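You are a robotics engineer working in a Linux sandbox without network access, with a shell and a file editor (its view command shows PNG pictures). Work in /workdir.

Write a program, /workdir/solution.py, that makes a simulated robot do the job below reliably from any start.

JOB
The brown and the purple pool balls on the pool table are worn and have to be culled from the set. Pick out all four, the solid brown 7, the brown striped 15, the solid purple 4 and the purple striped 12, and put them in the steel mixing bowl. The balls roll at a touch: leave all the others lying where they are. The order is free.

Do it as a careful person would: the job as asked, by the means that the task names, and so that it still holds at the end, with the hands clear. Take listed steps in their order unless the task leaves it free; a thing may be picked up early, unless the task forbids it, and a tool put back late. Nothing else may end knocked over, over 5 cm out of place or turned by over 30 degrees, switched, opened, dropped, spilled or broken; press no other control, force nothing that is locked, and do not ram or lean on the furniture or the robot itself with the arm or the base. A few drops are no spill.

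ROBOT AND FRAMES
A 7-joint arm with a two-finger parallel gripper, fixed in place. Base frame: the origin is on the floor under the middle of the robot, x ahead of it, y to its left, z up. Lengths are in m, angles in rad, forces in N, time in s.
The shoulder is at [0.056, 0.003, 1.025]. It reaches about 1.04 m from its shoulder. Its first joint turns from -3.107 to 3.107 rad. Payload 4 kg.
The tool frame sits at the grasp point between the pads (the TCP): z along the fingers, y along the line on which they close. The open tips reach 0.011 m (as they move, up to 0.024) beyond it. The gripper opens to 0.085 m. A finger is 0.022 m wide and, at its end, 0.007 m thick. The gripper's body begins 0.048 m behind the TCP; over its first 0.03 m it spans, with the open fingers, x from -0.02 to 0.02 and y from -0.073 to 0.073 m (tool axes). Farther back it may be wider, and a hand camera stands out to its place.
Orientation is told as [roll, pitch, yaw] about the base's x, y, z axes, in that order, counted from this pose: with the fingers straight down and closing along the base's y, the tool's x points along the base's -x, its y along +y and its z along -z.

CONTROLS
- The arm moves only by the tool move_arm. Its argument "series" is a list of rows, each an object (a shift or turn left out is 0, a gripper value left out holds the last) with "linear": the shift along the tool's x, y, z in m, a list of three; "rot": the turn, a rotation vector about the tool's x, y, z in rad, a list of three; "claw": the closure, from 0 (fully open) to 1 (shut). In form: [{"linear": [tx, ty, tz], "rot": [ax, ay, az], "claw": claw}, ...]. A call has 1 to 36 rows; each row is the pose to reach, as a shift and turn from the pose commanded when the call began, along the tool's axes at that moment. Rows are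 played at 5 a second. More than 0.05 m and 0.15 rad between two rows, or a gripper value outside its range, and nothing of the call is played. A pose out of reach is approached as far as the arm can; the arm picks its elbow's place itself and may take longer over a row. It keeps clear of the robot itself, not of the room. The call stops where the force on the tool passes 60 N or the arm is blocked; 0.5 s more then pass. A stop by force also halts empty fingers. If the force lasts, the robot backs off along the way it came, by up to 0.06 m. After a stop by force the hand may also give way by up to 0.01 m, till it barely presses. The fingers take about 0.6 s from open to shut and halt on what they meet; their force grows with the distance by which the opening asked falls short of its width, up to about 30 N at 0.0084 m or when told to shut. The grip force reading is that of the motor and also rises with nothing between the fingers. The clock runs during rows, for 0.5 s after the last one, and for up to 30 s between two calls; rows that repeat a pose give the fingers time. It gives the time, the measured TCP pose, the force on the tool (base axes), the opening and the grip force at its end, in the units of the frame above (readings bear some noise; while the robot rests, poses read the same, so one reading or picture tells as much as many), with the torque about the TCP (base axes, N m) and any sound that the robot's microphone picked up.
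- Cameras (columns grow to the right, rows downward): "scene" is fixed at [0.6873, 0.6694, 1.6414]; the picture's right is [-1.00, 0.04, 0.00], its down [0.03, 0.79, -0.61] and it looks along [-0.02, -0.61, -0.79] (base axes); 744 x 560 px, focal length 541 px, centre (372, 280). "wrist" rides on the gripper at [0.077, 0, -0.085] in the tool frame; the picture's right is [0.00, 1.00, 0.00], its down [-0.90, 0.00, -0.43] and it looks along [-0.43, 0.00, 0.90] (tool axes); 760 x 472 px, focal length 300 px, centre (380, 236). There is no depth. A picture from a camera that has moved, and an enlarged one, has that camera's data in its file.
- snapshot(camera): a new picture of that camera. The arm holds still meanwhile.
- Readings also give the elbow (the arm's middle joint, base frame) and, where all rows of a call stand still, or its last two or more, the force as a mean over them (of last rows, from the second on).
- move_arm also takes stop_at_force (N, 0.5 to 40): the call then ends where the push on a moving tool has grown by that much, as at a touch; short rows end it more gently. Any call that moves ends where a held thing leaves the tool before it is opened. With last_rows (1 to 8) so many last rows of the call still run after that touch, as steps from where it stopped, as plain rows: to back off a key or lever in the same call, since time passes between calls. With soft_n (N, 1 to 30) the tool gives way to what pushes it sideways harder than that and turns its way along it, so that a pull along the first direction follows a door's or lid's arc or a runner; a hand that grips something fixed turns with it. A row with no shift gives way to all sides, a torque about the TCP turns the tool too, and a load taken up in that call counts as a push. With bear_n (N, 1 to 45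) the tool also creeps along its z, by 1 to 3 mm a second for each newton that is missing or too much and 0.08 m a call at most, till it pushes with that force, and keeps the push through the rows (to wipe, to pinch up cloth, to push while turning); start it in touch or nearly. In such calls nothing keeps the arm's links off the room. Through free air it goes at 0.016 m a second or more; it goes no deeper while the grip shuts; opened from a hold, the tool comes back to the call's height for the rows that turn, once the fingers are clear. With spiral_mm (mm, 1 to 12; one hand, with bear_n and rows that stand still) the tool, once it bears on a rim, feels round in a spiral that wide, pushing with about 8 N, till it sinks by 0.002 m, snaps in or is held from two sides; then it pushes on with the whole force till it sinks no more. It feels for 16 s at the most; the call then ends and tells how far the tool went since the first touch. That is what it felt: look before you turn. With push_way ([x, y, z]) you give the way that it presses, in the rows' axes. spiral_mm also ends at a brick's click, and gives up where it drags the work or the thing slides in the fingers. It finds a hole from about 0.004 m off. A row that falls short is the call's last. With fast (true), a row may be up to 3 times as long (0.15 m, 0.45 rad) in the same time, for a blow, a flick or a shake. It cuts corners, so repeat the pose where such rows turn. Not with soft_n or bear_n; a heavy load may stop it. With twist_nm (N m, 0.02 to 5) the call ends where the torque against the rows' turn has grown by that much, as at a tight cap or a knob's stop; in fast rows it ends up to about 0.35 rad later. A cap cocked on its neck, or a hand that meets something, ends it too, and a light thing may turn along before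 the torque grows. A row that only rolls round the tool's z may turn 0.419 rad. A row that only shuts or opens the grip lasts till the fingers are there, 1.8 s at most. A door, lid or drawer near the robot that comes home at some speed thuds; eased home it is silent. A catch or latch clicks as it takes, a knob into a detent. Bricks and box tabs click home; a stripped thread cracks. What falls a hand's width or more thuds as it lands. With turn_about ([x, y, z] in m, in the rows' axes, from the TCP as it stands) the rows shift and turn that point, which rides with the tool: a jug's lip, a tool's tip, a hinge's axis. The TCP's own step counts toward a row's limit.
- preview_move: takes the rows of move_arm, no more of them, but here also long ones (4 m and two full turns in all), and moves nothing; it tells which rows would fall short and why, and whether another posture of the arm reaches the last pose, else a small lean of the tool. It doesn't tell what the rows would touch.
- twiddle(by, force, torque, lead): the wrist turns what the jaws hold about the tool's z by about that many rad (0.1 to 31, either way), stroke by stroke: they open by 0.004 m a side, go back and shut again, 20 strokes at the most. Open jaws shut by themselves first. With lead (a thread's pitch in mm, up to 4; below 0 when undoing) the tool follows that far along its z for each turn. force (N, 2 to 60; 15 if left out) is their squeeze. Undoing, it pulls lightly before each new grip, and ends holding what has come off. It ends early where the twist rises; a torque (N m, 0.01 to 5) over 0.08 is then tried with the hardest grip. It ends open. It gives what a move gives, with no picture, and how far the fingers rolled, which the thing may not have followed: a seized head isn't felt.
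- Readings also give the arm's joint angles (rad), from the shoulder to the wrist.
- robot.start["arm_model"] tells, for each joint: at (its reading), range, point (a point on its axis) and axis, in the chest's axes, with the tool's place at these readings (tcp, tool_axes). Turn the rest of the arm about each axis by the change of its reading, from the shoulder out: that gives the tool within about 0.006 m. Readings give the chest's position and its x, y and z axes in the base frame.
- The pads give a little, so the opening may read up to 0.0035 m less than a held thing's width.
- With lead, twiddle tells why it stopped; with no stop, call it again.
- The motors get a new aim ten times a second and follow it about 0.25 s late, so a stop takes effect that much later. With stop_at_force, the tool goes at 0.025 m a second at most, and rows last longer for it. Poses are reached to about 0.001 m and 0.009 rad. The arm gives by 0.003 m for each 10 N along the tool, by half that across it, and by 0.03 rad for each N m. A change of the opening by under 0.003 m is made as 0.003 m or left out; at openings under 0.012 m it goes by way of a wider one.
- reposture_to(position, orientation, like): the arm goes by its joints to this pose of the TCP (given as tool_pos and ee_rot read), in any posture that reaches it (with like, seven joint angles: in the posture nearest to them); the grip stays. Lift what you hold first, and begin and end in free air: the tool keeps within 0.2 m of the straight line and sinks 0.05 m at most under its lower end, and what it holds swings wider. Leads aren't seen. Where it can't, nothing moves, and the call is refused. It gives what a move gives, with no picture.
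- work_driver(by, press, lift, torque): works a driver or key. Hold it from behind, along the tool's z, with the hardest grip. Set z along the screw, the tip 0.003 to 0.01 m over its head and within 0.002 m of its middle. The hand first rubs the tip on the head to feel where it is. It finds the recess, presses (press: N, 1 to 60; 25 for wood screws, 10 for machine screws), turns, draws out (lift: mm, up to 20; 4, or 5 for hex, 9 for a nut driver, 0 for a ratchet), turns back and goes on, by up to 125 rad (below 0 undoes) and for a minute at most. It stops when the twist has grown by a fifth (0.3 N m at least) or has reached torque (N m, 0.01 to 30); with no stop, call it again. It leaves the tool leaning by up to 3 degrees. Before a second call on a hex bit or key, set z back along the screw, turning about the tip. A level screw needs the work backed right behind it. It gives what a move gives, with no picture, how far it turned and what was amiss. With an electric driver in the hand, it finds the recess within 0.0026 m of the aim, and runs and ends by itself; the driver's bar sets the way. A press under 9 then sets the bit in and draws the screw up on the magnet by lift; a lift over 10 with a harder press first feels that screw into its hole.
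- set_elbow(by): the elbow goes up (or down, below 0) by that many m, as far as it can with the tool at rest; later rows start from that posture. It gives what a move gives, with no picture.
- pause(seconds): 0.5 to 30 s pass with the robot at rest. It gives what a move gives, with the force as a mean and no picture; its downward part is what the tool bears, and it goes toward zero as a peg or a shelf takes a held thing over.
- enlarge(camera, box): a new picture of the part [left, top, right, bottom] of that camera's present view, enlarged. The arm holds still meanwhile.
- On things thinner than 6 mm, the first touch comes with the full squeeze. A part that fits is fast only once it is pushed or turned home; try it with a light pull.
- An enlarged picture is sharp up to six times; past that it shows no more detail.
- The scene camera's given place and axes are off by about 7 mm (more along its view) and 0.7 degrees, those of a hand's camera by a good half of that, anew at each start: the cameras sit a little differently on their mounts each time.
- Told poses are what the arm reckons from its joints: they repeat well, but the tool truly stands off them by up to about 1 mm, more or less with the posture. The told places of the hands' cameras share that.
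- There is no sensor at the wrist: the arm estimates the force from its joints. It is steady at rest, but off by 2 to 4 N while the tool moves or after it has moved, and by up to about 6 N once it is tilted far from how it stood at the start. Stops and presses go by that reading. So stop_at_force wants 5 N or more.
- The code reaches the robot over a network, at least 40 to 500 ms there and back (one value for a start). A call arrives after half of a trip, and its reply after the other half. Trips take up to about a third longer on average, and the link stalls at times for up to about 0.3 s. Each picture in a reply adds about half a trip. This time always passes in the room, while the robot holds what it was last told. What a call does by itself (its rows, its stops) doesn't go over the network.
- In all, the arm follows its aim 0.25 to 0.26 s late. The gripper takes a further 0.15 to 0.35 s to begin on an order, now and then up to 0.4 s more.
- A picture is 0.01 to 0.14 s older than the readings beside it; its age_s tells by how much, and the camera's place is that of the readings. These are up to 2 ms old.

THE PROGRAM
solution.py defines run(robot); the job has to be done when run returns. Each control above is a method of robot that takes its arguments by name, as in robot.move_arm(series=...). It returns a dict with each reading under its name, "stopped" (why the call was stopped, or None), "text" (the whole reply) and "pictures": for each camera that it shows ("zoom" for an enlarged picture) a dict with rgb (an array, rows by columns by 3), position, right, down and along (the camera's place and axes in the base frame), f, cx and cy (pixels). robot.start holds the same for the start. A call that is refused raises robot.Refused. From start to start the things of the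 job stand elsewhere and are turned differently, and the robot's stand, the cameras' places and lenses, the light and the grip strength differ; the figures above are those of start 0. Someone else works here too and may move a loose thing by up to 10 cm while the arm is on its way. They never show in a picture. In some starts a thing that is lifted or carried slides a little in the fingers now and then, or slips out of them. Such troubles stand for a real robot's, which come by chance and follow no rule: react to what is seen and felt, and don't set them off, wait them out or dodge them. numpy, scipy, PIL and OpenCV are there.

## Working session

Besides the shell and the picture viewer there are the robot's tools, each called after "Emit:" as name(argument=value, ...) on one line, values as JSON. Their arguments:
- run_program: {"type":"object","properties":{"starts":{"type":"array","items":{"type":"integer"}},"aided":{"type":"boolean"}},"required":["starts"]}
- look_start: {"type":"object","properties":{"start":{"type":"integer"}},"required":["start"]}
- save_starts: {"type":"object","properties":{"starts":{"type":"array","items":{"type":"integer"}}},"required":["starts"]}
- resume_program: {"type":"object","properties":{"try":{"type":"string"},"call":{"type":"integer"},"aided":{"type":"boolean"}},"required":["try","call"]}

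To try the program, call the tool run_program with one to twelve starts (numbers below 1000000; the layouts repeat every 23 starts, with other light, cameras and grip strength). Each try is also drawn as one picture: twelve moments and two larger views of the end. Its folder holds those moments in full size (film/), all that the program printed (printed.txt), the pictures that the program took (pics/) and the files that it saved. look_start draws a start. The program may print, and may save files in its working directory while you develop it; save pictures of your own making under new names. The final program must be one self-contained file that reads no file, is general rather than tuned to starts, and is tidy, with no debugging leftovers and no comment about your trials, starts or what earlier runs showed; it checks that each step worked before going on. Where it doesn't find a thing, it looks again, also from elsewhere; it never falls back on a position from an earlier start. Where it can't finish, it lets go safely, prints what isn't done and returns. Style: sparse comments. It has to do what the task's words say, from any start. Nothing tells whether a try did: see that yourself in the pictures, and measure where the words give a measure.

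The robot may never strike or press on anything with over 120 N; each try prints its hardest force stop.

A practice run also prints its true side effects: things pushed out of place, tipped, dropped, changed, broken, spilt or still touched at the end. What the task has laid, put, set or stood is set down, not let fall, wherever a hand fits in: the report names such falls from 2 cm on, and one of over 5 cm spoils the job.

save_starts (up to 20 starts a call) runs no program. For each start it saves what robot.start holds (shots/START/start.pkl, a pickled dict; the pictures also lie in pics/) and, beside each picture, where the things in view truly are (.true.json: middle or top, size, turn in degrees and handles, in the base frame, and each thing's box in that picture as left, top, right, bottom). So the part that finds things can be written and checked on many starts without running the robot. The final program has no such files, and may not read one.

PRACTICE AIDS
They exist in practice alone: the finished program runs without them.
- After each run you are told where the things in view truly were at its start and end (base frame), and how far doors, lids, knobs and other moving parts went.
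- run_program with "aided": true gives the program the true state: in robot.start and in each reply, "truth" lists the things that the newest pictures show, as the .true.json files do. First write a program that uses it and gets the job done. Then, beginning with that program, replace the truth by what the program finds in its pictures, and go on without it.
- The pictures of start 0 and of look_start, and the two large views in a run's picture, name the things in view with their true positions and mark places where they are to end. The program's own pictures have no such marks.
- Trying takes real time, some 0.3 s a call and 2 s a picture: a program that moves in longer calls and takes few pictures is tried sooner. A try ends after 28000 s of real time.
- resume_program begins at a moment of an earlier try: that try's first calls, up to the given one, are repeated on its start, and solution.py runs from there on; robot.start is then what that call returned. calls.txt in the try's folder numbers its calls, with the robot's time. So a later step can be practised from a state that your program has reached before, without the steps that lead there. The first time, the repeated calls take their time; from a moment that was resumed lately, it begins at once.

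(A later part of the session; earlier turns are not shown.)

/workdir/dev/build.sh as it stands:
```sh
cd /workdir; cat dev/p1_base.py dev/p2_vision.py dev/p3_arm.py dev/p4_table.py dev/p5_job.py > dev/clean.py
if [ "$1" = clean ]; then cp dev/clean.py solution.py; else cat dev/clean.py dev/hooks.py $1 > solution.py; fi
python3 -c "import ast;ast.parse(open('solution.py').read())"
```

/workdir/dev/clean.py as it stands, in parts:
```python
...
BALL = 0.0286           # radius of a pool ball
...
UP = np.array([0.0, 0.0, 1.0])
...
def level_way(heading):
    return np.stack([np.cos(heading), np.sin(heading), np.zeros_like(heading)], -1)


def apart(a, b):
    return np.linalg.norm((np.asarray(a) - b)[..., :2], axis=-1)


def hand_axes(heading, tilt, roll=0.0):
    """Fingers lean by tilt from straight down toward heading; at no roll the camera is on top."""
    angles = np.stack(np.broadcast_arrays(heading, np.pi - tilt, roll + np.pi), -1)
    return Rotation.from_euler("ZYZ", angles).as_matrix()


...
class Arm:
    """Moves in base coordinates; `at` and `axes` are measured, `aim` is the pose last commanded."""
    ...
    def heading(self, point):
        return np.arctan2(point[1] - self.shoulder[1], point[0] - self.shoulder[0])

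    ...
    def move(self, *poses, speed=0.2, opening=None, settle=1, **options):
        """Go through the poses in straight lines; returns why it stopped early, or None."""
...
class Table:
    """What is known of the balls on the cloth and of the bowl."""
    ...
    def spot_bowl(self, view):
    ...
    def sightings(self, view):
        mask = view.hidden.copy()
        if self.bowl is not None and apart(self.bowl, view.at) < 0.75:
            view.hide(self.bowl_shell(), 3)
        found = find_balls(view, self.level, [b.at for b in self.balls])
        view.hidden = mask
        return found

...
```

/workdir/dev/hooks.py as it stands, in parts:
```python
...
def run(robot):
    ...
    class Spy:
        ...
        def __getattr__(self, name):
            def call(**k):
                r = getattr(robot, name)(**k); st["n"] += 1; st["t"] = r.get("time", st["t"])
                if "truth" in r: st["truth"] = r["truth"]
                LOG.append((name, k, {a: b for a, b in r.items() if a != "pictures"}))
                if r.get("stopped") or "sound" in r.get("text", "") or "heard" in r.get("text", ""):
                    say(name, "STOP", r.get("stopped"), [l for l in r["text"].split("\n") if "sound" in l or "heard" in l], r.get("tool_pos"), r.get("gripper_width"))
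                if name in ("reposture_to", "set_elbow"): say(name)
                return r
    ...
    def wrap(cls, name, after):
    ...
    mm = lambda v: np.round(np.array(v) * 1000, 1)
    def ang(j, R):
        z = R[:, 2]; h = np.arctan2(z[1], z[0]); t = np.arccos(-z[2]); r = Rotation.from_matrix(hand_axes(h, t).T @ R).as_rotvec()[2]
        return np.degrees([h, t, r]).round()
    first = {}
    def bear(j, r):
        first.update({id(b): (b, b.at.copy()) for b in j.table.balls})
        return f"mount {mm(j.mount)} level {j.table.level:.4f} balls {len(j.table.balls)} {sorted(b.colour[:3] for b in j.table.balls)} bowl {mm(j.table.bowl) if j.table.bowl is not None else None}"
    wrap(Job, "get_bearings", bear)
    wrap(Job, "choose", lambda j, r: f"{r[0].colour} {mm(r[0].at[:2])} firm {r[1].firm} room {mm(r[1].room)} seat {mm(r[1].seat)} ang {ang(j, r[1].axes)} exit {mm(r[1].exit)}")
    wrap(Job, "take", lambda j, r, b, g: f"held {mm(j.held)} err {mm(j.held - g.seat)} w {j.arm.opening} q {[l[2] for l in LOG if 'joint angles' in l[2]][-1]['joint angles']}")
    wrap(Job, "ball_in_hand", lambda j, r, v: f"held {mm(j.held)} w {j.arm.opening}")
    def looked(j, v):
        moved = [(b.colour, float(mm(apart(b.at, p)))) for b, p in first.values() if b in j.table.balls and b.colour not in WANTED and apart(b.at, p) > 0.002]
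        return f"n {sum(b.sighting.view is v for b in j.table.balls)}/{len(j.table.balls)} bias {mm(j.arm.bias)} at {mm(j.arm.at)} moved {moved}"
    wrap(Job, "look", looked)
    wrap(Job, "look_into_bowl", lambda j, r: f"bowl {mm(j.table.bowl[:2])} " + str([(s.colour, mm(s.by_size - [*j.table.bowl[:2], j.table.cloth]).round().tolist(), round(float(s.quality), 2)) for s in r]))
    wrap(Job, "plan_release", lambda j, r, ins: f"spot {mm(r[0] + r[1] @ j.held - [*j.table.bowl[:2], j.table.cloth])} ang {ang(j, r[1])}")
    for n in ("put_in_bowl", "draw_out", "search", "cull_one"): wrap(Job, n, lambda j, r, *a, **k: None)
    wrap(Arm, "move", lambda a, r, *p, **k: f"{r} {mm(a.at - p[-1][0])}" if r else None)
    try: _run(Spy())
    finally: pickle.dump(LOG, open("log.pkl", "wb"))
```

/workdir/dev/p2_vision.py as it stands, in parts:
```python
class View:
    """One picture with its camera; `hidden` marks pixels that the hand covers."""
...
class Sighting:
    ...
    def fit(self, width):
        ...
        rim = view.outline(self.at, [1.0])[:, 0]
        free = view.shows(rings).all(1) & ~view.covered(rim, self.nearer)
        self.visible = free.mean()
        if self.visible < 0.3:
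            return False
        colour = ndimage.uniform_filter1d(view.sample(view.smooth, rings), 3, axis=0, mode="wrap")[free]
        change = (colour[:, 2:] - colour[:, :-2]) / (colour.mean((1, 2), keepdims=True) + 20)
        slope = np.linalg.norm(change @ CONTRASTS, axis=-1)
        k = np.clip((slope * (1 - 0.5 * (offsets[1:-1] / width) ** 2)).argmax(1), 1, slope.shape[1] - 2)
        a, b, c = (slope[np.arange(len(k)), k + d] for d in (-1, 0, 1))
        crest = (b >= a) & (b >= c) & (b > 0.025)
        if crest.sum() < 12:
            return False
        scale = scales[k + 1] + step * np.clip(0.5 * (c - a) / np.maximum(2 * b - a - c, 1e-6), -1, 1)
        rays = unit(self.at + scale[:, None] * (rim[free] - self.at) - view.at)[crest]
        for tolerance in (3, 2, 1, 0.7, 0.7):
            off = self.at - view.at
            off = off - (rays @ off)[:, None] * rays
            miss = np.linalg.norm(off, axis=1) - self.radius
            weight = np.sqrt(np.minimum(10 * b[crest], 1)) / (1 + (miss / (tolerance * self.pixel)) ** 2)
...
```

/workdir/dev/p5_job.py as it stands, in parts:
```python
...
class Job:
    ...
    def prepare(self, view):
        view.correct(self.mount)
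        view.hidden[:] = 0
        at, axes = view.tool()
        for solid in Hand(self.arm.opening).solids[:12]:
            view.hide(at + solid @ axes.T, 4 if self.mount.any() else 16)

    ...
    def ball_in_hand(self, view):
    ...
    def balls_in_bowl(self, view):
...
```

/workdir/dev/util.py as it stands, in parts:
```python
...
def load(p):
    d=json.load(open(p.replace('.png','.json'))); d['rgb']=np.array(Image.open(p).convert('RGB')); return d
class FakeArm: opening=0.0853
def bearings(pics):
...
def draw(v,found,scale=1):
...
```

View /workdir/dev/o17.png

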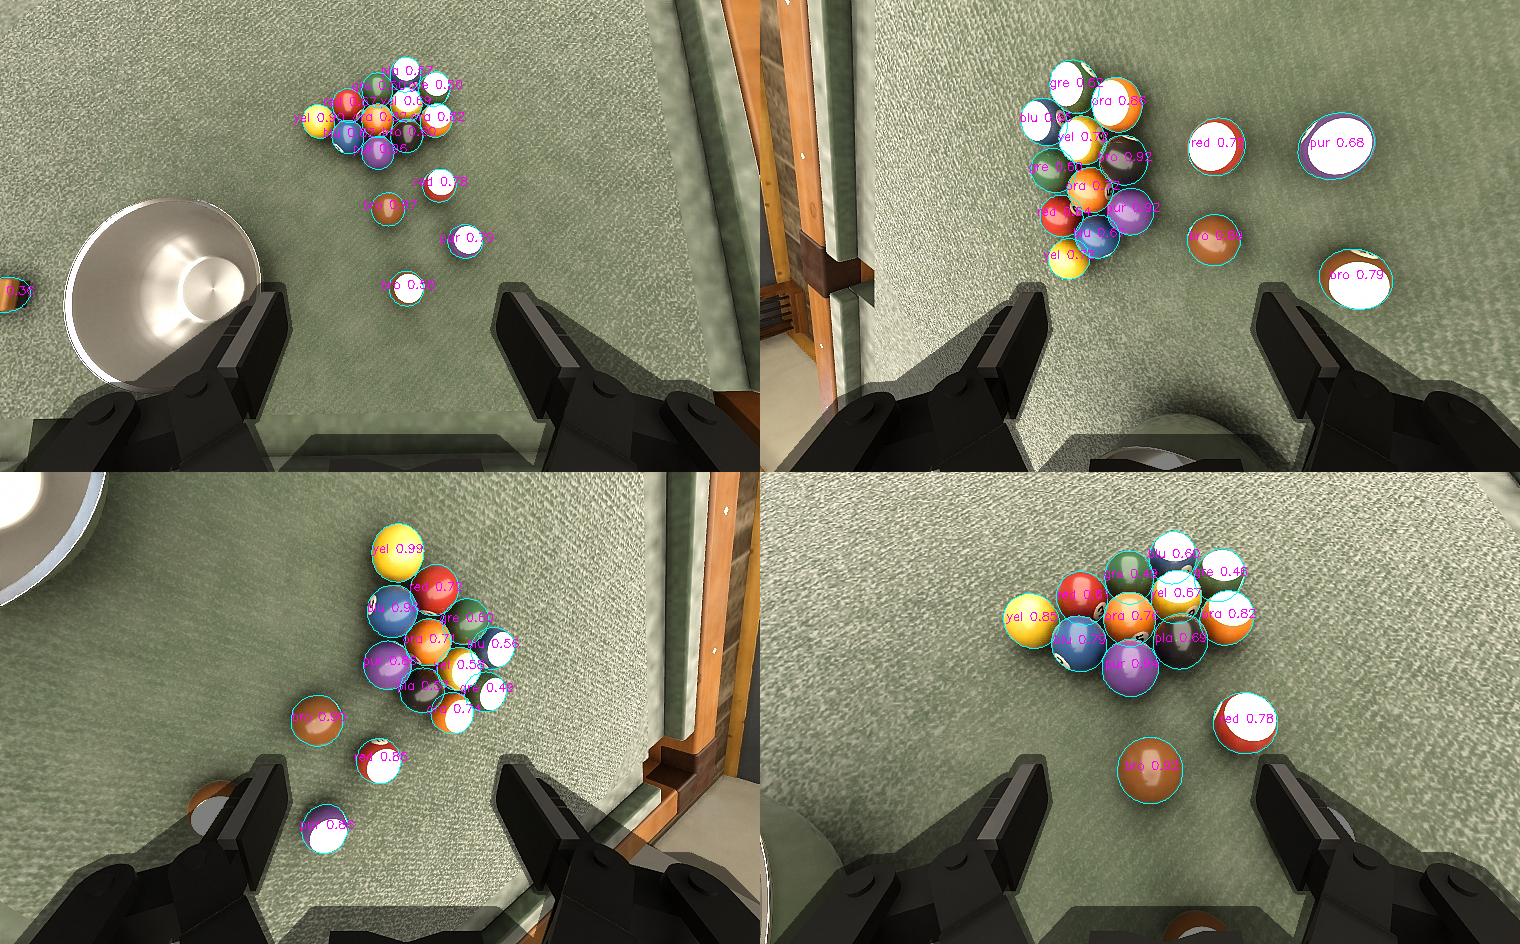

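```bash
cd /workdir && python3 - <<'E'
p='dev/p2_vision.py'; s=open(p).read()
old=s[s.index("        k = np.clip((slope * (1 - 0.5"):s.index("        if crest.sum() < 12:")]
new='''        inner = slope[:, 1:-1]
        crests = np.tanh(inner / 0.1) * (inner >= slope[:, :-2]) * (inner >= slope[:, 2:])
        k = (crests * (1 - 0.5 * (offsets[2:-2] / width - 0.15) ** 2)).argmax(1) + 1
        a, b, c = (slope[np.arange(len(k)), k + d] for d in (-1, 0, 1))
        crest = (b >= a) & (b >= c) & (b > 0.025)
'''
s=s.replace(old,new)
open(p,'w').write(s)
p='dev/hooks.py'; s=open(p).read()
s=s.replace("t = np.arccos(-z[2])","t = np.arccos(np.clip(-z[2], -1, 1))")
s=s.replace("    wrap(Job, \"get_bearings\", bear)\n","""    wrap(Job, "get_bearings", bear)
    PICS = []
    def pic(j, v):
        import sys
        PICS.append(dict(call=st["n"], by=sys._getframe(2).f_code.co_name, opening=j.arm.opening, mount=j.mount.copy(), held=None if j.held is None else j.held.copy(),
                         level=j.table.level, bowl=None if j.table.bowl is None else j.table.bowl.copy(), cloth=j.table.cloth_tone, known=[(b.at.copy(), b.colour) for b in j.table.balls], truth=st["truth"],
                         pic={**st["pic"], "rgb": cv2.imencode(".png", np.ascontiguousarray(st["pic"]["rgb"]))[1]}))
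    wrap(Job, "picture", pic)
""")
s=s.replace("                if \"truth\" in r:","                if \"wrist\" in r.get(\"pictures\", {}): st[\"pic\"] = r[\"pictures\"][\"wrist\"]\n                if \"truth\" in r:")
s=s.replace("finally: pickle.dump(LOG, open(\"log.pkl\", \"wb\"))","finally: pickle.dump(LOG, open(\"log.pkl\", \"wb\")); pickle.dump(PICS, open(\"pics.pkl\", \"wb\"))")
open(p,'w').write(s)
E
bash dev/build.sh; cd dev; cat > t2.py <<'E'
from util import *
ps=sorted(glob.glob(f'/workdir/runs/009_start13/pics/*_wrist.png'))
j,views=bearings([load(p) for p in ps[1:5]])
for b in j.table.balls: print(b.at[:2],b.seen,{k:round(float(v),3) for k,v in b.votes.items()})
j.arm.opening=0.0713
for p in ps[8:12]:
    v=S.View(load(p)); j.prepare(v)
    print([(s.at[:2],s.colour,round(s.quality,2),round(s.certainty,2)) for s in j.table.sightings(v)])
E
python3 t2.py
```

```text
[0.743 0.813] 4 {'yellow': 3.596}
[0.776 0.695] 4 {'purple': 3.85}
[0.822 0.402] 4 {'purple': 0.378}
[0.807 0.577] 4 {'red': 0.421}
[0.791 0.636] 4 {'brown': 3.47}
[0.759 0.754] 4 {'blue': 1.605}
[0.894 0.663] 4 {'orange': 0.682}
[0.589 0.433] 2 {'brown': 0.103}
[0.819 0.739] 4 {'orange': 2.965}
[0.803 0.797] 4 {'red': 2.461}
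[0.878 0.722] 4 {'yellow': 0.443}
[0.861 0.78 ] 4 {'green': 1.194}
[ 0.827 -0.047] 1 {'plain': 0.01}
[0.835 0.68 ] 4 {'brown': 0.035, 'plain': 0.01}
[0.937 0.706] 4 {'green': 0.168}
[0.922 0.766] 4 {'plain': 0.03, 'blue': 0.006}
[(array([0.821, 0.402]), 'purple', np.float64(0.99), np.float64(0.1)), (array([0.807, 0.576]), 'red', np.float64(0.96), np.float64(0.45))]
[(array([0.807, 0.576]), 'red', np.float64(1.0), np.float64(0.45)), (array([0.821, 0.402]), 'purple', np.float64(0.99), np.float64(0.1))]
[(array([0.822, 0.402]), 'purple', np.float64(1.0), np.float64(0.1)), (array([0.807, 0.576]), 'red', np.float64(0.93), np.float64(0.45))]
[(array([0.822, 0.402]), 'purple', np.float64(0.99), np.float64(0.1)), (array([0.807, 0.576]), 'red', np.float64(0.97), np.float64(0.45))]
```

Emit:
run_program(starts=[1,2,3,4,5,6,7,10,11,12,13,17], aided=true)

```text
start 1: the program ran to its end; ended at 190 s after 79 calls; force stops 0; side effects: pool ball was let fall 4 cm into its place; picture: runs/010_start1/film.png
truly, at the start (base frame, m): pool ball middle [0.636, -0.013, 0.799], turned -38.0 degrees; mixing bowl top [0.616, 0.429, 0.774], turned -15.0 degrees; pool ball middle [0.748, -0.085, 0.799], turned -4.0 degrees; pool ball middle [0.908, -0.009, 0.799], turned 67.0 degrees; pool ball middle [0.939, 0.044, 0.799], turned -50.0 degrees
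truly, at the end (base frame, m): pool ball middle [0.638, 0.466, 0.803], turned -6.0 degrees; mixing bowl top [0.616, 0.429, 0.774], turned -15.0 degrees; pool ball middle [0.588, 0.397, 0.803], turned 55.0 degrees; pool ball middle [0.581, 0.454, 0.803], turned 24.0 degrees; pool ball middle [0.644, 0.409, 0.803], turned -105.0 degrees; steel mixing bowl middle [0.616, 0.429, 0.832], turned -15.0 degrees
Missing: []

start 2: the program ran to its end; ended at 207 s after 78 calls; force stops 0; side effects: none; picture: runs/010_start2/film.png
truly, at the start (base frame, m): pool ball middle [0.813, 0.004, 0.799], turned 11.0 degrees; mixing bowl top [0.653, 0.419, 0.774], turned 110.0 degrees; pool ball middle [0.871, -0.181, 0.799], turned 164.0 degrees; pool ball middle [0.959, 0.041, 0.799], turned 67.0 degrees; pool ball middle [0.989, 0.094, 0.799], turned -50.0 degrees
truly, at the end (base frame, m): pool ball middle [0.682, 0.44, 0.803], turned 46.0 degrees; mixing bowl top [0.653, 0.419, 0.774], turned 110.0 degrees; pool ball middle [0.626, 0.452, 0.803], turned 167.0 degrees; pool ball middle [0.675, 0.382, 0.803], turned 110.0 degrees; pool ball middle [0.619, 0.393, 0.803], turned -23.0 degrees; steel mixing bowl middle [0.653, 0.419, 0.832], turned 110.0 degrees
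Missing: []

start 3: the program ran to its end; ended at 189 s after 78 calls; force stops 0; side effects: none; picture: runs/010_start3/film.png
truly, at the start (base frame, m): pool ball middle [0.69, -0.428, 0.799], turned -128.0 degrees; mixing bowl top [0.772, -0.123, 0.774], turned -179.0 degrees; pool ball middle [0.562, -0.611, 0.799], turned -71.0 degrees; pool ball middle [0.778, -0.507, 0.799], turned 22.0 degrees; pool ball middle [0.837, -0.491, 0.799], turned -95.0 degrees
truly, at the end (base frame, m): pool ball middle [0.815, -0.126, 0.803], turned -95.0 degrees; mixing bowl top [0.772, -0.123, 0.774], turned -179.0 degrees; pool ball middle [0.78, -0.081, 0.803], turned -49.0 degrees; pool ball middle [0.773, -0.166, 0.803], turned 76.0 degrees; pool ball middle [0.739, -0.12, 0.803], turned -70.0 degrees; steel mixing bowl middle [0.772, -0.123, 0.832], turned -179.0 degrees
Missing: []

start 4: the program ran to its end; ended at 217 s after 78 calls; force stops 0; side effects: none; picture: runs/010_start4/film.png
truly, at the start (base frame, m): pool ball middle [0.668, -0.013, 0.799], turned -129.0 degrees; mixing bowl top [0.578, 0.365, 0.774], turned 9.0 degrees; pool ball middle [0.771, -0.199, 0.799], turned -15.0 degrees; pool ball middle [0.908, -0.009, 0.799], turned 67.0 degrees; pool ball middle [0.939, 0.044, 0.799], turned -50.0 degrees
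truly, at the end (base frame, m): pool ball middle [0.62, 0.374, 0.803], turned -95.0 degrees; mixing bowl top [0.578, 0.365, 0.774], turned 9.0 degrees; pool ball middle [0.541, 0.352, 0.803], turned -3.0 degrees; pool ball middle [0.591, 0.325, 0.803], turned 129.0 degrees; pool ball middle [0.569, 0.402, 0.803], turned 45.0 degrees; steel mixing bowl middle [0.578, 0.365, 0.832], turned 9.0 degrees
Missing: []

start 5: the program ran to its end; ended at 146 s after 68 calls; force stops 0; side effects: none; picture: runs/010_start5/film.png
truly, at the start (base frame, m): pool ball middle [0.7, 0.013, 0.799], turned -70.0 degrees; mixing bowl top [0.775, 0.421, 0.774], turned 77.0 degrees; pool ball middle [0.765, -0.21, 0.799], turned -165.0 degrees; pool ball middle [0.958, -0.009, 0.799], turned 67.0 degrees; pool ball middle [0.989, 0.044, 0.799], turned -50.0 degrees
truly, at the end (base frame, m): pool ball middle [0.7, 0.013, 0.799], turned -70.0 degrees; pool ball middle [0.804, 0.445, 0.803], turned -115.0 degrees; pool ball middle [0.958, -0.009, 0.799], turned 67.0 degrees; pool ball middle [0.989, 0.044, 0.799], turned -50.0 degrees
Looking again: the brown ball is not where it was.
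Looking again: the brown ball is not where it was.
Looking again: the brown ball is not where it was.
Looking again: the brown ball is not where it was.
Looking again: the brown ball is not where it was.
Looking again: the brown ball is not where it was.
Looking again: the brown ball is not where it was.
Looking again: the brown ball is not where it was.
Looking again: the brown ball is not where it was.
Looking again: the brown ball is not where it was.
Looking again: the brown ball is not where it was.
Looking again: the brown ball is not where it was.
Looking again: the brown ball is not where it was.
Looking again: the brown ball is not where it was.
Looking again: the brown ball is not where it was.
Missing: ['brown', 'brown', 'purple']

start 6: the program ran to its end; ended at 200 s after 78 calls; force stops 0; side effects: none; picture: runs/010_start6/film.png
truly, at the start (base frame, m): pool ball middle [0.634, -0.033, 0.799], turned -134.0 degrees; mixing bowl top [0.587, 0.262, 0.774], turned 169.0 degrees; pool ball middle [0.688, -0.223, 0.799], turned -176.0 degrees; pool ball middle [0.908, -0.059, 0.799], turned 67.0 degrees; pool ball middle [0.939, -0.006, 0.799], turned -50.0 degrees; steel mixing bowl middle [0.587, 0.262, 0.832], turned 169.0 degrees
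truly, at the end (base frame, m): pool ball middle [0.626, 0.279, 0.803], turned -102.0 degrees; mixing bowl top [0.587, 0.262, 0.774], turned 169.0 degrees; pool ball middle [0.571, 0.298, 0.803], turned -172.0 degrees; pool ball middle [0.608, 0.225, 0.803], turned 110.0 degrees; pool ball middle [0.553, 0.243, 0.803], turned -35.0 degrees; steel mixing bowl middle [0.587, 0.262, 0.832], turned 169.0 degrees
Missing: []

start 7: the program ran to its end; ended at 186 s after 80 calls; force stops 0; side effects: none; picture: runs/010_start7/film.png
truly, at the start (base frame, m): pool ball middle [0.474, 0.422, 0.799], turned 59.0 degrees; mixing bowl top [0.172, 0.605, 0.774], turned 15.0 degrees; pool ball middle [0.697, 0.398, 0.799], turned -38.0 degrees; pool ball middle [0.684, 0.601, 0.799], turned 112.0 degrees; pool ball middle [0.668, 0.66, 0.799], turned -5.0 degrees; steel mixing bowl middle [0.172, 0.605, 0.832], turned 15.0 degrees
truly, at the end (base frame, m): pool ball middle [0.199, 0.637, 0.803], turned 88.0 degrees; mixing bowl top [0.172, 0.605, 0.774], turned 15.0 degrees; pool ball middle [0.207, 0.581, 0.803], turned 24.0 degrees; pool ball middle [0.143, 0.627, 0.803], turned 16.0 degrees; pool ball middle [0.149, 0.569, 0.803], turned -2.0 degrees; steel mixing bowl middle [0.172, 0.605, 0.832], turned 15.0 degrees
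Missing: []

start 10: the program ran to its end; ended at 193 s after 78 calls; force stops 0; side effects: none; picture: runs/010_start10/film.png
truly, at the start (base frame, m): pool ball middle [0.713, -0.014, 0.799], turned -28.0 degrees; mixing bowl top [0.748, 0.384, 0.774], turned -179.0 degrees; pool ball middle [0.848, -0.17, 0.799], turned -50.0 degrees; pool ball middle [0.908, -0.009, 0.799], turned 67.0 degrees; pool ball middle [0.939, 0.044, 0.799], turned -50.0 degrees
truly, at the end (base frame, m): pool ball middle [0.789, 0.371, 0.803], turned 38.0 degrees; mixing bowl top [0.748, 0.384, 0.774], turned -179.0 degrees; pool ball middle [0.706, 0.389, 0.803], turned -43.0 degrees; pool ball middle [0.738, 0.342, 0.803], turned 123.0 degrees; pool ball middle [0.756, 0.42, 0.803], turned 29.0 degrees; steel mixing bowl middle [0.748, 0.384, 0.832], turned -179.0 degrees; pool ball middle [1.0, 0.15, 0.799], turned -37.0 degrees; pool ball middle [0.97, 0.097, 0.799], turned 50.0 degrees; table brush middle [0.7, 0.75, 0.791], turned -90.0 degrees
Missing: []

start 11: the program ran to its end; ended at 200 s after 78 calls; force stops 0; side effects: none; picture: runs/010_start11/film.png
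truly, at the start (base frame, m): pool ball middle [0.726, -0.08, 0.799], turned -8.0 degrees; mixing bowl top [0.837, 0.286, 0.774], turned 66.0 degrees; pool ball middle [0.865, -0.272, 0.799], turned -129.0 degrees; pool ball middle [0.958, -0.109, 0.799], turned 67.0 degrees; pool ball middle [0.989, -0.056, 0.799], turned -50.0 degrees
truly, at the end (base frame, m): pool ball middle [0.875, 0.267, 0.803], turned 18.0 degrees; mixing bowl top [0.837, 0.286, 0.774], turned 66.0 degrees; pool ball middle [0.822, 0.246, 0.803], turned -95.0 degrees; pool ball middle [0.801, 0.3, 0.803], turned 24.0 degrees; pool ball middle [0.856, 0.321, 0.803], turned -46.0 degrees; steel mixing bowl middle [0.837, 0.286, 0.832], turned 66.0 degrees; pool ball middle [1.05, 0.05, 0.799], turned -37.0 degrees; pool ball middle [1.019, -0.003, 0.799], turned 50.0 degrees; table brush middle [0.75, 0.65, 0.791], turned -90.0 degrees
Missing: []

start 12: the program ran to its end; ended at 192 s after 78 calls; force stops 0; side effects: none; picture: runs/010_start12/film.png
truly, at the start (base frame, m): pool ball middle [0.694, 0.095, 0.799], turned -169.0 degrees; mixing bowl top [0.651, 0.468, 0.774], turned -83.0 degrees; pool ball middle [0.83, -0.057, 0.799], turned 30.0 degrees; pool ball middle [0.908, 0.091, 0.799], turned 67.0 degrees; pool ball middle [0.939, 0.144, 0.799], turned -50.0 degrees
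truly, at the end (base frame, m): pool ball middle [0.692, 0.479, 0.803], turned -137.0 degrees; mixing bowl top [0.651, 0.468, 0.774], turned -83.0 degrees; pool ball middle [0.608, 0.466, 0.803], turned 63.0 degrees; pool ball middle [0.659, 0.432, 0.803], turned 140.0 degrees; pool ball middle [0.644, 0.511, 0.803], turned 45.0 degrees; steel mixing bowl middle [0.651, 0.468, 0.832], turned -83.0 degrees
Missing: []

start 13: the program ran to its end; ended at 235 s after 90 calls; force stops 0; side effects: none; picture: runs/010_start13/film.png
truly, at the start (base frame, m): pool ball middle [0.589, 0.434, 0.799], turned 3.0 degrees; mixing bowl top [0.331, 0.726, 0.774], turned -37.0 degrees; pool ball middle [0.821, 0.403, 0.799], turned -81.0 degrees; pool ball middle [0.79, 0.636, 0.799], turned 112.0 degrees; pool ball middle [0.774, 0.695, 0.799], turned -5.0 degrees
truly, at the end (base frame, m): pool ball middle [0.294, 0.748, 0.803], turned 29.0 degrees; mixing bowl top [0.331, 0.726, 0.774], turned -37.0 degrees; pool ball middle [0.306, 0.692, 0.803], turned -57.0 degrees; pool ball middle [0.361, 0.707, 0.803], turned -138.0 degrees; pool ball middle [0.35, 0.765, 0.803], turned 26.0 degrees; steel mixing bowl middle [0.331, 0.726, 0.832], turned -37.0 degrees
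Missing: []

start 17: the program ran to its end; ended at 212 s after 78 calls; force stops 0; side effects: none; picture: runs/010_start17/film.png
truly, at the start (base frame, m): pool ball middle [0.702, -0.052, 0.799], turned -167.0 degrees; pool ball middle [0.779, -0.152, 0.799], turned -98.0 degrees; pool ball middle [0.836, -0.022, 0.799], turned -90.0 degrees; pool ball middle [0.939, -0.006, 0.799], turned -50.0 degrees
truly, at the end (base frame, m): pool ball middle [0.702, -0.052, 0.799], turned -167.0 degrees; pool ball middle [0.732, 0.298, 0.803], turned -66.0 degrees; pool ball middle [0.682, 0.269, 0.803], turned -59.0 degrees; pool ball middle [0.939, -0.006, 0.799], turned -50.0 degrees; table brush middle [0.7, 0.7, 0.791], turned -90.0 degrees; steel mixing bowl middle [0.705, 0.283, 0.832], turned -63.0 degrees
Looking again: the brown ball is not where it was.
Looking again: the brown ball is not where it was.
Looking again: the brown ball is not where it was.
Looking again: the brown ball is not where it was.
Looking again: the brown ball is not where it was.
Looking again: the brown ball is not where it was.
Looking again: the brown ball is not where it was.
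Looking again: the brown ball is not where it was.
Looking again: the brown ball is not where it was.
Looking again: the brown ball is not where it was.
Looking again: the brown ball is not where it was.
Looking again: the brown ball is not where it was.
Looking again: the brown ball is not where it was.
Looking again: the brown ball is not where it was.
Missing: ['brown', 'purple']
```

```bash
cd /workdir; grep -v "look n" runs/010_start1/trace.txt | cut -c1-250; for s in 5 17; do echo == $s; head -24 runs/010_start$s/trace.txt | cut -c1-230; done; grep -h "STOP" runs/010*/trace.txt | cut -c1-250; grep -h "moved \[(" runs/010*/trace.txt | cut -c1-200 | head
```

```text
[  1   7.8] reposture_to
[  8  22.6] get_bearings mount [ 2.7 -6.9 -8.3  3.7 -0.1 -0.7] level 0.7984 balls 16 ['blu', 'bro', 'bro', 'gre', 'gre', 'ora', 'ora', 'pla', 'pla', 'pla', 'pur', 'pur', 'red', 'red', 'yel', 'yel'] bowl [618.2 421.4 893. ] cpu 14.7
[  8  22.6] choose brown [635.7 -12.7] firm True room 12.2 seat [0.  0.  3.7] ang [-1. 15. -0.] exit [ 0.  0. 50.] cpu 0.7
[ 14  45.1] take held [0.3 0.  3.6] err [ 0.3  0.  -0.1] w 0.0568 q [0.115, 0.745, 0.222, 1.679, -0.333, 0.482, 0.291] cpu 0.9
[ 17  51.2] ball_in_hand held [-0.3 -0.   4. ] w 0.0568 cpu 0.0
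[ 17  51.2] look_into_bowl bowl [615.  428.8] [] cpu 0.5
[ 17  51.2] plan_release spot [28.8 16.2 32.6] ang [30. 24. -3.] cpu 0.4
[ 22  62.0] choose purple [747.4 -85.2] firm True room 12.2 seat [0.  0.  3.7] ang [-7. 15. -0.] exit [ 0.  0. 50.] cpu 0.3
[ 28  79.9] take held [-0.3  0.   3.8] err [-0.3  0.   0.1] w 0.0568 q [-0.014, 0.96, 0.239, 1.176, -0.291, 0.766, 0.197] cpu 1.1
[ 31  86.2] ball_in_hand held [-1.  -0.   4.2] w 0.0568 cpu 0.0
[ 31  86.2] look_into_bowl bowl [614.3 428.4] [('brown', [30.0, 16.0, 32.0], 0.99)] cpu 0.6
[ 31  86.2] plan_release spot [-18.4 -20.9  32.6] ang [40. 16. -5.] cpu 0.6
[ 36  97.0] choose brown [907.5  -9.7] firm True room 11.0 seat [0.1 0.  9.7] ang [  9.  23. -22.] exit [ 0.  0. 50.] cpu 0.5
[ 42 115.0] take held [ 0.2 -0.  10.9] err [ 0.1 -0.   1.2] w 0.0568 q [-0.035, 1.36, 0.08, 0.271, -0.175, 1.121, 0.628] cpu 1.2
[ 45 121.8] ball_in_hand held [-0.1 -0.  11.5] w 0.0568 cpu 0.0
[ 45 121.8] look_into_bowl bowl [614.8 428.5] [('brown', [30.0, 15.0, 34.0], 0.99)] cpu 0.6
[ 45 121.8] plan_release spot [-28.5  20.8  32.6] ang [16. 15. 26.] cpu 0.6
[ 47 127.7] move_arm STOP stopped in row 3: the force on the tool changed by as much as was asked; the commanded pose now lies on the row's line, as far along as the tool got [] [0.5848, 0.4483, 0.8493] 0.0568
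[ 47 127.7] move stopped in row 3: the force on the tool changed by as much as was asked; the commanded pose now lies on the row's line, as far along as the tool got [ 0.2  0.2 33.3] cpu 0.0
[ 51 133.1] choose purple [938.3  43.2] firm False room 7.1 seat [-6.9  0.  15.7] ang [ 32.  46. -38.] exit [-100.    0.    4.] cpu 1.4
[ 57 147.9] take held [-6.9  0.  15.8] err [0.  0.  0.2] w 0.0571 q [-0.279, 1.314, -0.588, 0.735, 0.0, 0.539, 1.508] cpu 1.6
[ 59 150.8] ball_in_hand held [-8.   0.  16.9] w 0.0571 cpu 0.0
[ 63 155.4] choose purple [839.7  42.3] firm True room 12.1 seat [-0.   0.   3.7] ang [ 4. 17. -0.] exit [ 0.  0. 50.] cpu 0.9
[ 69 168.2] take held [-0.3 -0.   3.9] err [-0.3 -0.   0.2] w 0.0568 q [0.124, 1.185, 0.267, 0.668, -0.3, 1.019, 0.136] cpu 0.9
[ 72 174.5] ball_in_hand held [-0.8  0.   4.1] w 0.0568 cpu 0.0
[ 72 174.5] look_into_bowl bowl [614.8 428.5] [('brown', [-28.0, 26.0, 28.0], 1.0), ('purple', [-14.0, -40.0, 31.0], 0.96), ('brown', [30.0, 15.0, 32.0], 0.92)] cpu 0.8
[ 72 174.5] plan_release spot [ 42.3 -37.3  53.4] ang [ 9.  1. 51.] cpu 0.6
[ 79 190.2] look_into_bowl bowl [611.2 430.8] [('purple', [-25.0, -34.0, 30.0], 0.92), ('purple', [32.0, -23.0, 31.0], 0.88), ('brown', [-31.0, 23.0, 31.0], 0.83), ('brown', [26.0, 34.0, 33.0], 0.72)] cpu 1.0
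== 5
[  1   8.2] reposture_to
[  8  23.6] get_bearings mount [-1.7 -3.4 -4.9 -5.  -1.6 -0.7] level 0.8001 balls 16 ['blu', 'blu', 'bro', 'bro', 'bro', 'gre', 'gre', 'ora', 'ora', 'pla', 'pur', 'pur', 'red', 'red', 'yel', 'yel'] bowl [776.5 417.1 894.5] cpu 16.
[  8  23.6] choose purple [ 764.6 -212. ] firm True room 12.3 seat [-0.   0.   3.7] ang [-18.  15.   0.] exit [ 0.  0. 50.] cpu 0.2
[ 10  40.5] look n 2/16 bias [-0.6  0.6 -0.1] at [ 751.6 -206.3  857.1] moved [] cpu 0.5
[ 12  44.5] look n 1/16 bias [0.2 0.7 0.7] at [ 765.1 -211.3  804.8] moved [] cpu 0.2
[ 14  48.0] take held [-1.5  0.   4.7] err [-1.5  0.   0.9] w 0.0567 q [-0.194, 1.066, 0.26, 0.93, -0.288, 0.908, 0.126] cpu 0.8
[ 17  55.0] ball_in_hand held [-3.  0.  8.] w 0.0567 cpu 0.0
[ 17  55.0] look_into_bowl bowl [772.7 422.9] [] cpu 0.6
[ 17  55.0] plan_release spot [31.8 18.8 32.6] ang [31. 28.  0.] cpu 0.6
[ 22  66.1] choose brown [ 549.  -596.2] firm True room 12.0 seat [-0.   0.   3.7] ang [-49.  17.  -0.] exit [ 0.  0. 50.] cpu 0.0
[ 25  76.0] look n 0/15 bias [-0.9 -0.2 -1. ] at [ 540.1 -583.5  853.9] moved [] cpu 0.3
[ 25  76.0] TROUBLE in take the brown ball is not where it was
[ 26  79.1] choose brown [ 549.  -596.2] firm True room 12.0 seat [-0.   0.   3.7] ang [-49.  17.  -0.] exit [ 0.  0. 50.] cpu 0.0
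[ 28  80.8] look n 0/15 bias [-0.7 -0.2 -1.5] at [ 538.  -583.2  855.7] moved [] cpu 0.3
[ 28  80.8] TROUBLE in take the brown ball is not where it was
[ 29  83.9] choose brown [ 549.  -596.2] firm True room 12.0 seat [-0.   0.   3.7] ang [-49.  17.  -0.] exit [ 0.  0. 50.] cpu 0.0
[ 31  85.6] look n 0/15 bias [-1.   0.2 -1.3] at [ 537.8 -583.1  857. ] moved [] cpu 0.3
[ 31  85.6] TROUBLE in take the brown ball is not where it was
[ 32  88.7] choose brown [ 549.  -596.2] firm True room 12.0 seat [-0.   0.   3.7] ang [-49.  17.  -0.] exit [ 0.  0. 50.] cpu 0.0
[ 34  90.4] look n 0/15 bias [-0.8 -0.3 -1.5] at [ 538.  -583.3  855.5] moved [] cpu 0.3
[ 34  90.4] TROUBLE in take the brown ball is not where it was
[ 35  93.5] choose brown [ 549.  -596.2] firm True room 12.0 seat [-0.   0.   3.7] ang [-49.  17.  -0.] exit [ 0.  0. 50.] cpu 0.0
[ 37  95.2] look n 0/15 bias [-0.9 -0.3 -1.2] at [ 537.  -582.8  856.8] moved [] cpu 0.3
[ 37  95.2] TROUBLE in take the brown ball is not where it was
== 17
[  1  10.5] reposture_to
[  8  27.5] get_bearings mount [-5.3 -1.   0.3  2.   3.   0.1] level 0.7964 balls 16 ['blu', 'bro', 'bro', 'bro', 'bro', 'gre', 'gre', 'ora', 'ora', 'pla', 'pur', 'pur', 'red', 'red', 'yel', 'yel'] bowl [705.9 279.7 890.8] cpu 17.
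[  8  27.5] choose purple [ 777.3 -152.1] firm True room 12.0 seat [-0.   0.   3.7] ang [-11.  17.   0.] exit [ 0.  0. 50.] cpu 1.1
[ 10  46.1] look n 3/16 bias [-1.5 -0.6 -1. ] at [ 759.  -150.2  852.3] moved [] cpu 0.5
[ 12  50.5] look n 3/16 bias [-1.  -0.5 -1.3] at [ 777.1 -152.1  799.6] moved [] cpu 0.4
[ 14  54.4] take held [-0.7  0.   3.5] err [-0.7  0.  -0.3] w 0.0568 q [-0.089, 1.044, 0.297, 1.011, -0.349, 0.827, 0.211] cpu 0.9
[ 17  61.1] ball_in_hand held [-0.8  0.   3.2] w 0.0568 cpu 0.0
[ 17  61.1] look_into_bowl bowl [699.8 285.4] [] cpu 0.6
[ 17  61.1] plan_release spot [30.1 12.6 32.6] ang [23. 23.  2.] cpu 0.6
[ 22  73.7] choose brown [834.6 -21.8] firm True room 12.1 seat [-0.   0.   3.7] ang [-2. 16. -1.] exit [ 0.  0. 50.] cpu 2.1
[ 24  80.3] look n 5/15 bias [-0.7 -0.  -0.8] at [819.8 -20.1 855. ] moved [] cpu 0.5
[ 26  84.8] look n 3/15 bias [-0.4  0.  -1.1] at [833.8 -22.6 799.5] moved [] cpu 0.6
[ 28  89.0] take held [-0.2 -0.   3.6] err [-0.2 -0.  -0.2] w 0.0568 q [0.045, 1.178, 0.265, 0.686, -0.283, 1.023, 0.12] cpu 1.2
[ 31  95.3] ball_in_hand held [0.  0.  3.1] w 0.0568 cpu 0.0
[ 31  95.3] look_into_bowl bowl [702.3 282. ] [('purple', [28.0, 16.0, 33.0], 1.0)] cpu 0.5
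[ 31  95.3] plan_release spot [-22.5 -12.9  32.6] ang [28.  0. -2.] cpu 0.4
[ 36 107.7] choose brown [698.9 610.6] firm True room 12.0 seat [-0.   0.   4.7] ang [44. 31. -0.] exit [ 0.  0. 50.] cpu 1.3
[ 38 113.3] look n 0/14 bias [-0.8 -0.7 -1.5] at [676.4 588.2 846.7] moved [] cpu 0.4
[ 38 113.3] TROUBLE in take the brown ball is not where it was
[ 39 117.0] choose brown [698.9 610.6] firm True room 12.0 seat [-0.   0.   4.7] ang [44. 31. -0.] exit [ 0.  0. 50.] cpu 1.8
[ 41 120.6] look n 0/14 bias [-1.2 -0.3 -1.2] at [676.5 589.4 847.6] moved [] cpu 0.3
[ 41 120.6] TROUBLE in take the brown ball is not where it was
[ 42 124.3] choose brown [698.9 610.6] firm True room 12.0 seat [-0.   0.   4.7] ang [44. 31. -0.] exit [ 0.  0. 50.] cpu 1.7
[ 44 127.8] look n 0/14 bias [-1.3 -0.3 -1.4] at [676.5 589.4 847.6] moved [] cpu 0.2
[ 47 127.7] move_arm STOP stopped in row 3: the force on the tool changed by as much as was asked; the commanded pose now lies on the row's line, as far along as the tool got [] [0.5848, 0.4483, 0.8493] 0.0568
[ 40 119.1] look n 10/14 bias [ 1.4 -0.  -0.1] at [783.9 631.9 811.4] moved [('plain', 2.2)] cpu 0.7
[ 48 132.9] look n 12/14 bias [ 1.2 -0.1 -1.2] at [660.6 573.  846.1] moved [('plain', 2.3)] cpu 0.6
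[ 50 138.7] look n 5/14 bias [ 1.  -0.3 -0.1] at [673.7 588.5 850.6] moved [('plain', 2.3)] cpu 0.7
[ 52 143.4] look n 3/14 bias [ 1.3 -0.4  0.4] at [692.8 608.  802.4] moved [('plain', 2.3)] cpu 0.4
[ 64 177.7] look n 11/13 bias [ 1.4 -0.1 -0.6] at [728.3 657.  837.5] moved [('plain', 2.7)] cpu 0.6
[ 66 182.1] look n 10/13 bias [ 1.3 -0.3 -0.3] at [762.9 689.5 812.6] moved [('plain', 2.7)] cpu 0.5
[ 74 196.0] look n 11/13 bias [ 0.8  0.2 -1.1] at [653.2 587.6 835.1] moved [('plain', 3.0)] cpu 0.5
[ 76 201.7] look n 6/13 bias [ 0.9 -0.1 -0.6] at [676.9 604.9 848. ] moved [('plain', 3.6)] cpu 0.7
[ 78 206.4] look n 5/13 bias [ 1.1 -0.3  0. ] at [699.8 625.7 802.7] moved [('plain', 3.3)] cpu 0.6
```

```bash
cd /workdir && cat > dev/probe.py <<'E'


def run(robot):
    np.set_printoptions(precision=1, suppress=True, linewidth=200)
    arm = Arm(robot)
    def truth():
        t = robot.snapshot(camera="wrist")["truth"]
        ball = min((np.array(x["centre"]) for x in t if x["name"] == "pool ball"), key=lambda c: np.linalg.norm(c - arm.at))
        bowl = [np.array(x["top"]) for x in t if x["name"] == "mixing bowl"][0]
        return ball, bowl
    ball, bowl = truth()
    held = (ball - arm.at) @ arm.axes
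    h = arm.heading(bowl)
    for r, z0 in ((0.044, .02), (0.05, .02), (0.055, .025), (0.06, .03), (0.066, .04), (0.074, .055), (0.082, .08)):
        axes = hand_axes(h, 0.5)
        spot = bowl + r * level_way(h) + (BALL + z0) * UP
        arm.move((spot - axes @ held + 0.01 * UP, axes), (spot - axes @ held, axes), speed=0.1)
        why = arm.move((spot - axes @ held - (z0 + 0.002) * UP, axes), speed=0.008, stop_at_force=5)
        ball, b2 = truth()
        print(r, bool(why), "r %.1f z %.1f" % (1000 * apart(ball, b2), 1000 * (ball[2] - b2[2] - BALL)), "bowl moved", 1000 * (b2 - bowl), 1000 * (ball - arm.at) @ arm.axes)
        bowl = b2
        arm.move((arm.at + 0.015 * UP, axes))
E
cat dev/clean.py dev/probe.py > solution.py; python3 - <<'E'
import pickle
L=pickle.load(open('/workdir/runs/008_start0/log.pkl','rb'))
print([(i+1,l[0]) for i,l in enumerate(L[:20])])
E
```

```text
[(1, 'reposture_to'), (2, 'snapshot'), (3, 'move_arm'), (4, 'snapshot'), (5, 'move_arm'), (6, 'snapshot'), (7, 'move_arm'), (8, 'snapshot'), (9, 'move_arm'), (10, 'snapshot'), (11, 'move_arm'), (12, 'snapshot'), (13, 'move_arm'), (14, 'move_arm'), (15, 'move_arm'), (16, 'move_arm'), (17, 'snapshot'), (18, 'move_arm'), (19, 'move_arm'), (20, 'move_arm')]
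```

Emit:
resume_program(try="runs/008_start0", call=18, aided=true)

```text
start 0: the program ran to its end; ended at 116 s after 30 calls; force stops 0; side effects: pool ball is still touched; picture: runs/011_start0/film.png
truly, at the start (base frame, m): pool ball middle [0.742, -0.095, 0.799], turned -107.0 degrees; mixing bowl top [0.711, 0.388, 0.774], turned -98.0 degrees; pool ball middle [0.803, -0.244, 0.799], turned -91.0 degrees; pool ball middle [0.958, -0.059, 0.799], turned 67.0 degrees; pool ball middle [0.989, -0.006, 0.799], turned -50.0 degrees
truly, at the end (base frame, m): pool ball middle [0.789, 0.434, 0.826], turned -68.0 degrees; mixing bowl top [0.721, 0.393, 0.782], turned -96.0 degrees; pool ball middle [0.803, -0.244, 0.799], turned -91.0 degrees; pool ball middle [0.958, -0.059, 0.799], turned 67.0 degrees; pool ball middle [0.989, -0.006, 0.799], turned -50.0 degrees; steel mixing bowl middle [0.73, 0.399, 0.84], turned -96.0 degrees; table brush middle [0.75, 0.7, 0.791], turned -90.0 degrees; pool ball middle [1.05, 0.1, 0.799], turned -37.0 degrees
0.044 True r 43.9 z 0.4 bowl moved [0. 0. 0.] [-1.2  0.7  6.5]
0.05 True r 49.7 z 7.4 bowl moved [0. 0. 0.] [-1.5  0.2  6. ]
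0.055 True r 55.6 z 13.4 bowl moved [0. 0. 0.] [-1.6  0.5  6. ]
0.06 True r 56.1 z 12.4 bowl moved [3. 1. 1.] [-2.3  0.4  6.3]
0.066 True r 62.3 z 19.4 bowl moved [3. 2. 0.] [-2.1  0.6  6.5]
0.074 True r 73.1 z 18.4 bowl moved [0. 0. 4.] [-1.8  0.7  6.2]
0.082 False r 72.7 z -17.6 bowl moved [ 9.  5. 20.] [-2.2 -0.3  5.7]
```

```bash
cd /workdir && cat >> dev/util.py <<'E'
def pics(run):
    P=pickle.load(open(run+'/pics.pkl','rb'))
    for p in P: p['run']=run
    return P
def job_view(p):
    j=S.Job.__new__(S.Job); j.arm=FakeArm(); j.arm.opening=p['opening']; j.table=S.Table(); j.mount=p['mount'].copy(); j.held=p['held']; j.in_bowl=[]
    j.table.level=p['level']; j.table.bowl=p['bowl']; j.table.cloth_tone=p['cloth']
    v=S.View({**p['pic'],'rgb':cv2.imdecode(p['pic']['rgb'],1)}); j.prepare(v)
    return j,v
E
cd dev; cat > t3.py <<'E'
from util import *
ims=[]
for run in ('010_start1','010_start3','010_start11'):
  for p in pics('/workdir/runs/'+run):
    if p['by']=='look_into_bowl':
        j,v=job_view(p)
        if j.held is not None: j.ball_in_hand(v)
        j.table.spot_bowl(v)
        f=j.balls_in_bowl(v)
        ims.append(draw(v,f)[20:340,220:540])
Image.fromarray(np.vstack([np.hstack(ims[k:k+5]) for k in (0,5,10)])).save('o.png')
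E
python3 t3.py
```

```text
(no output)
```

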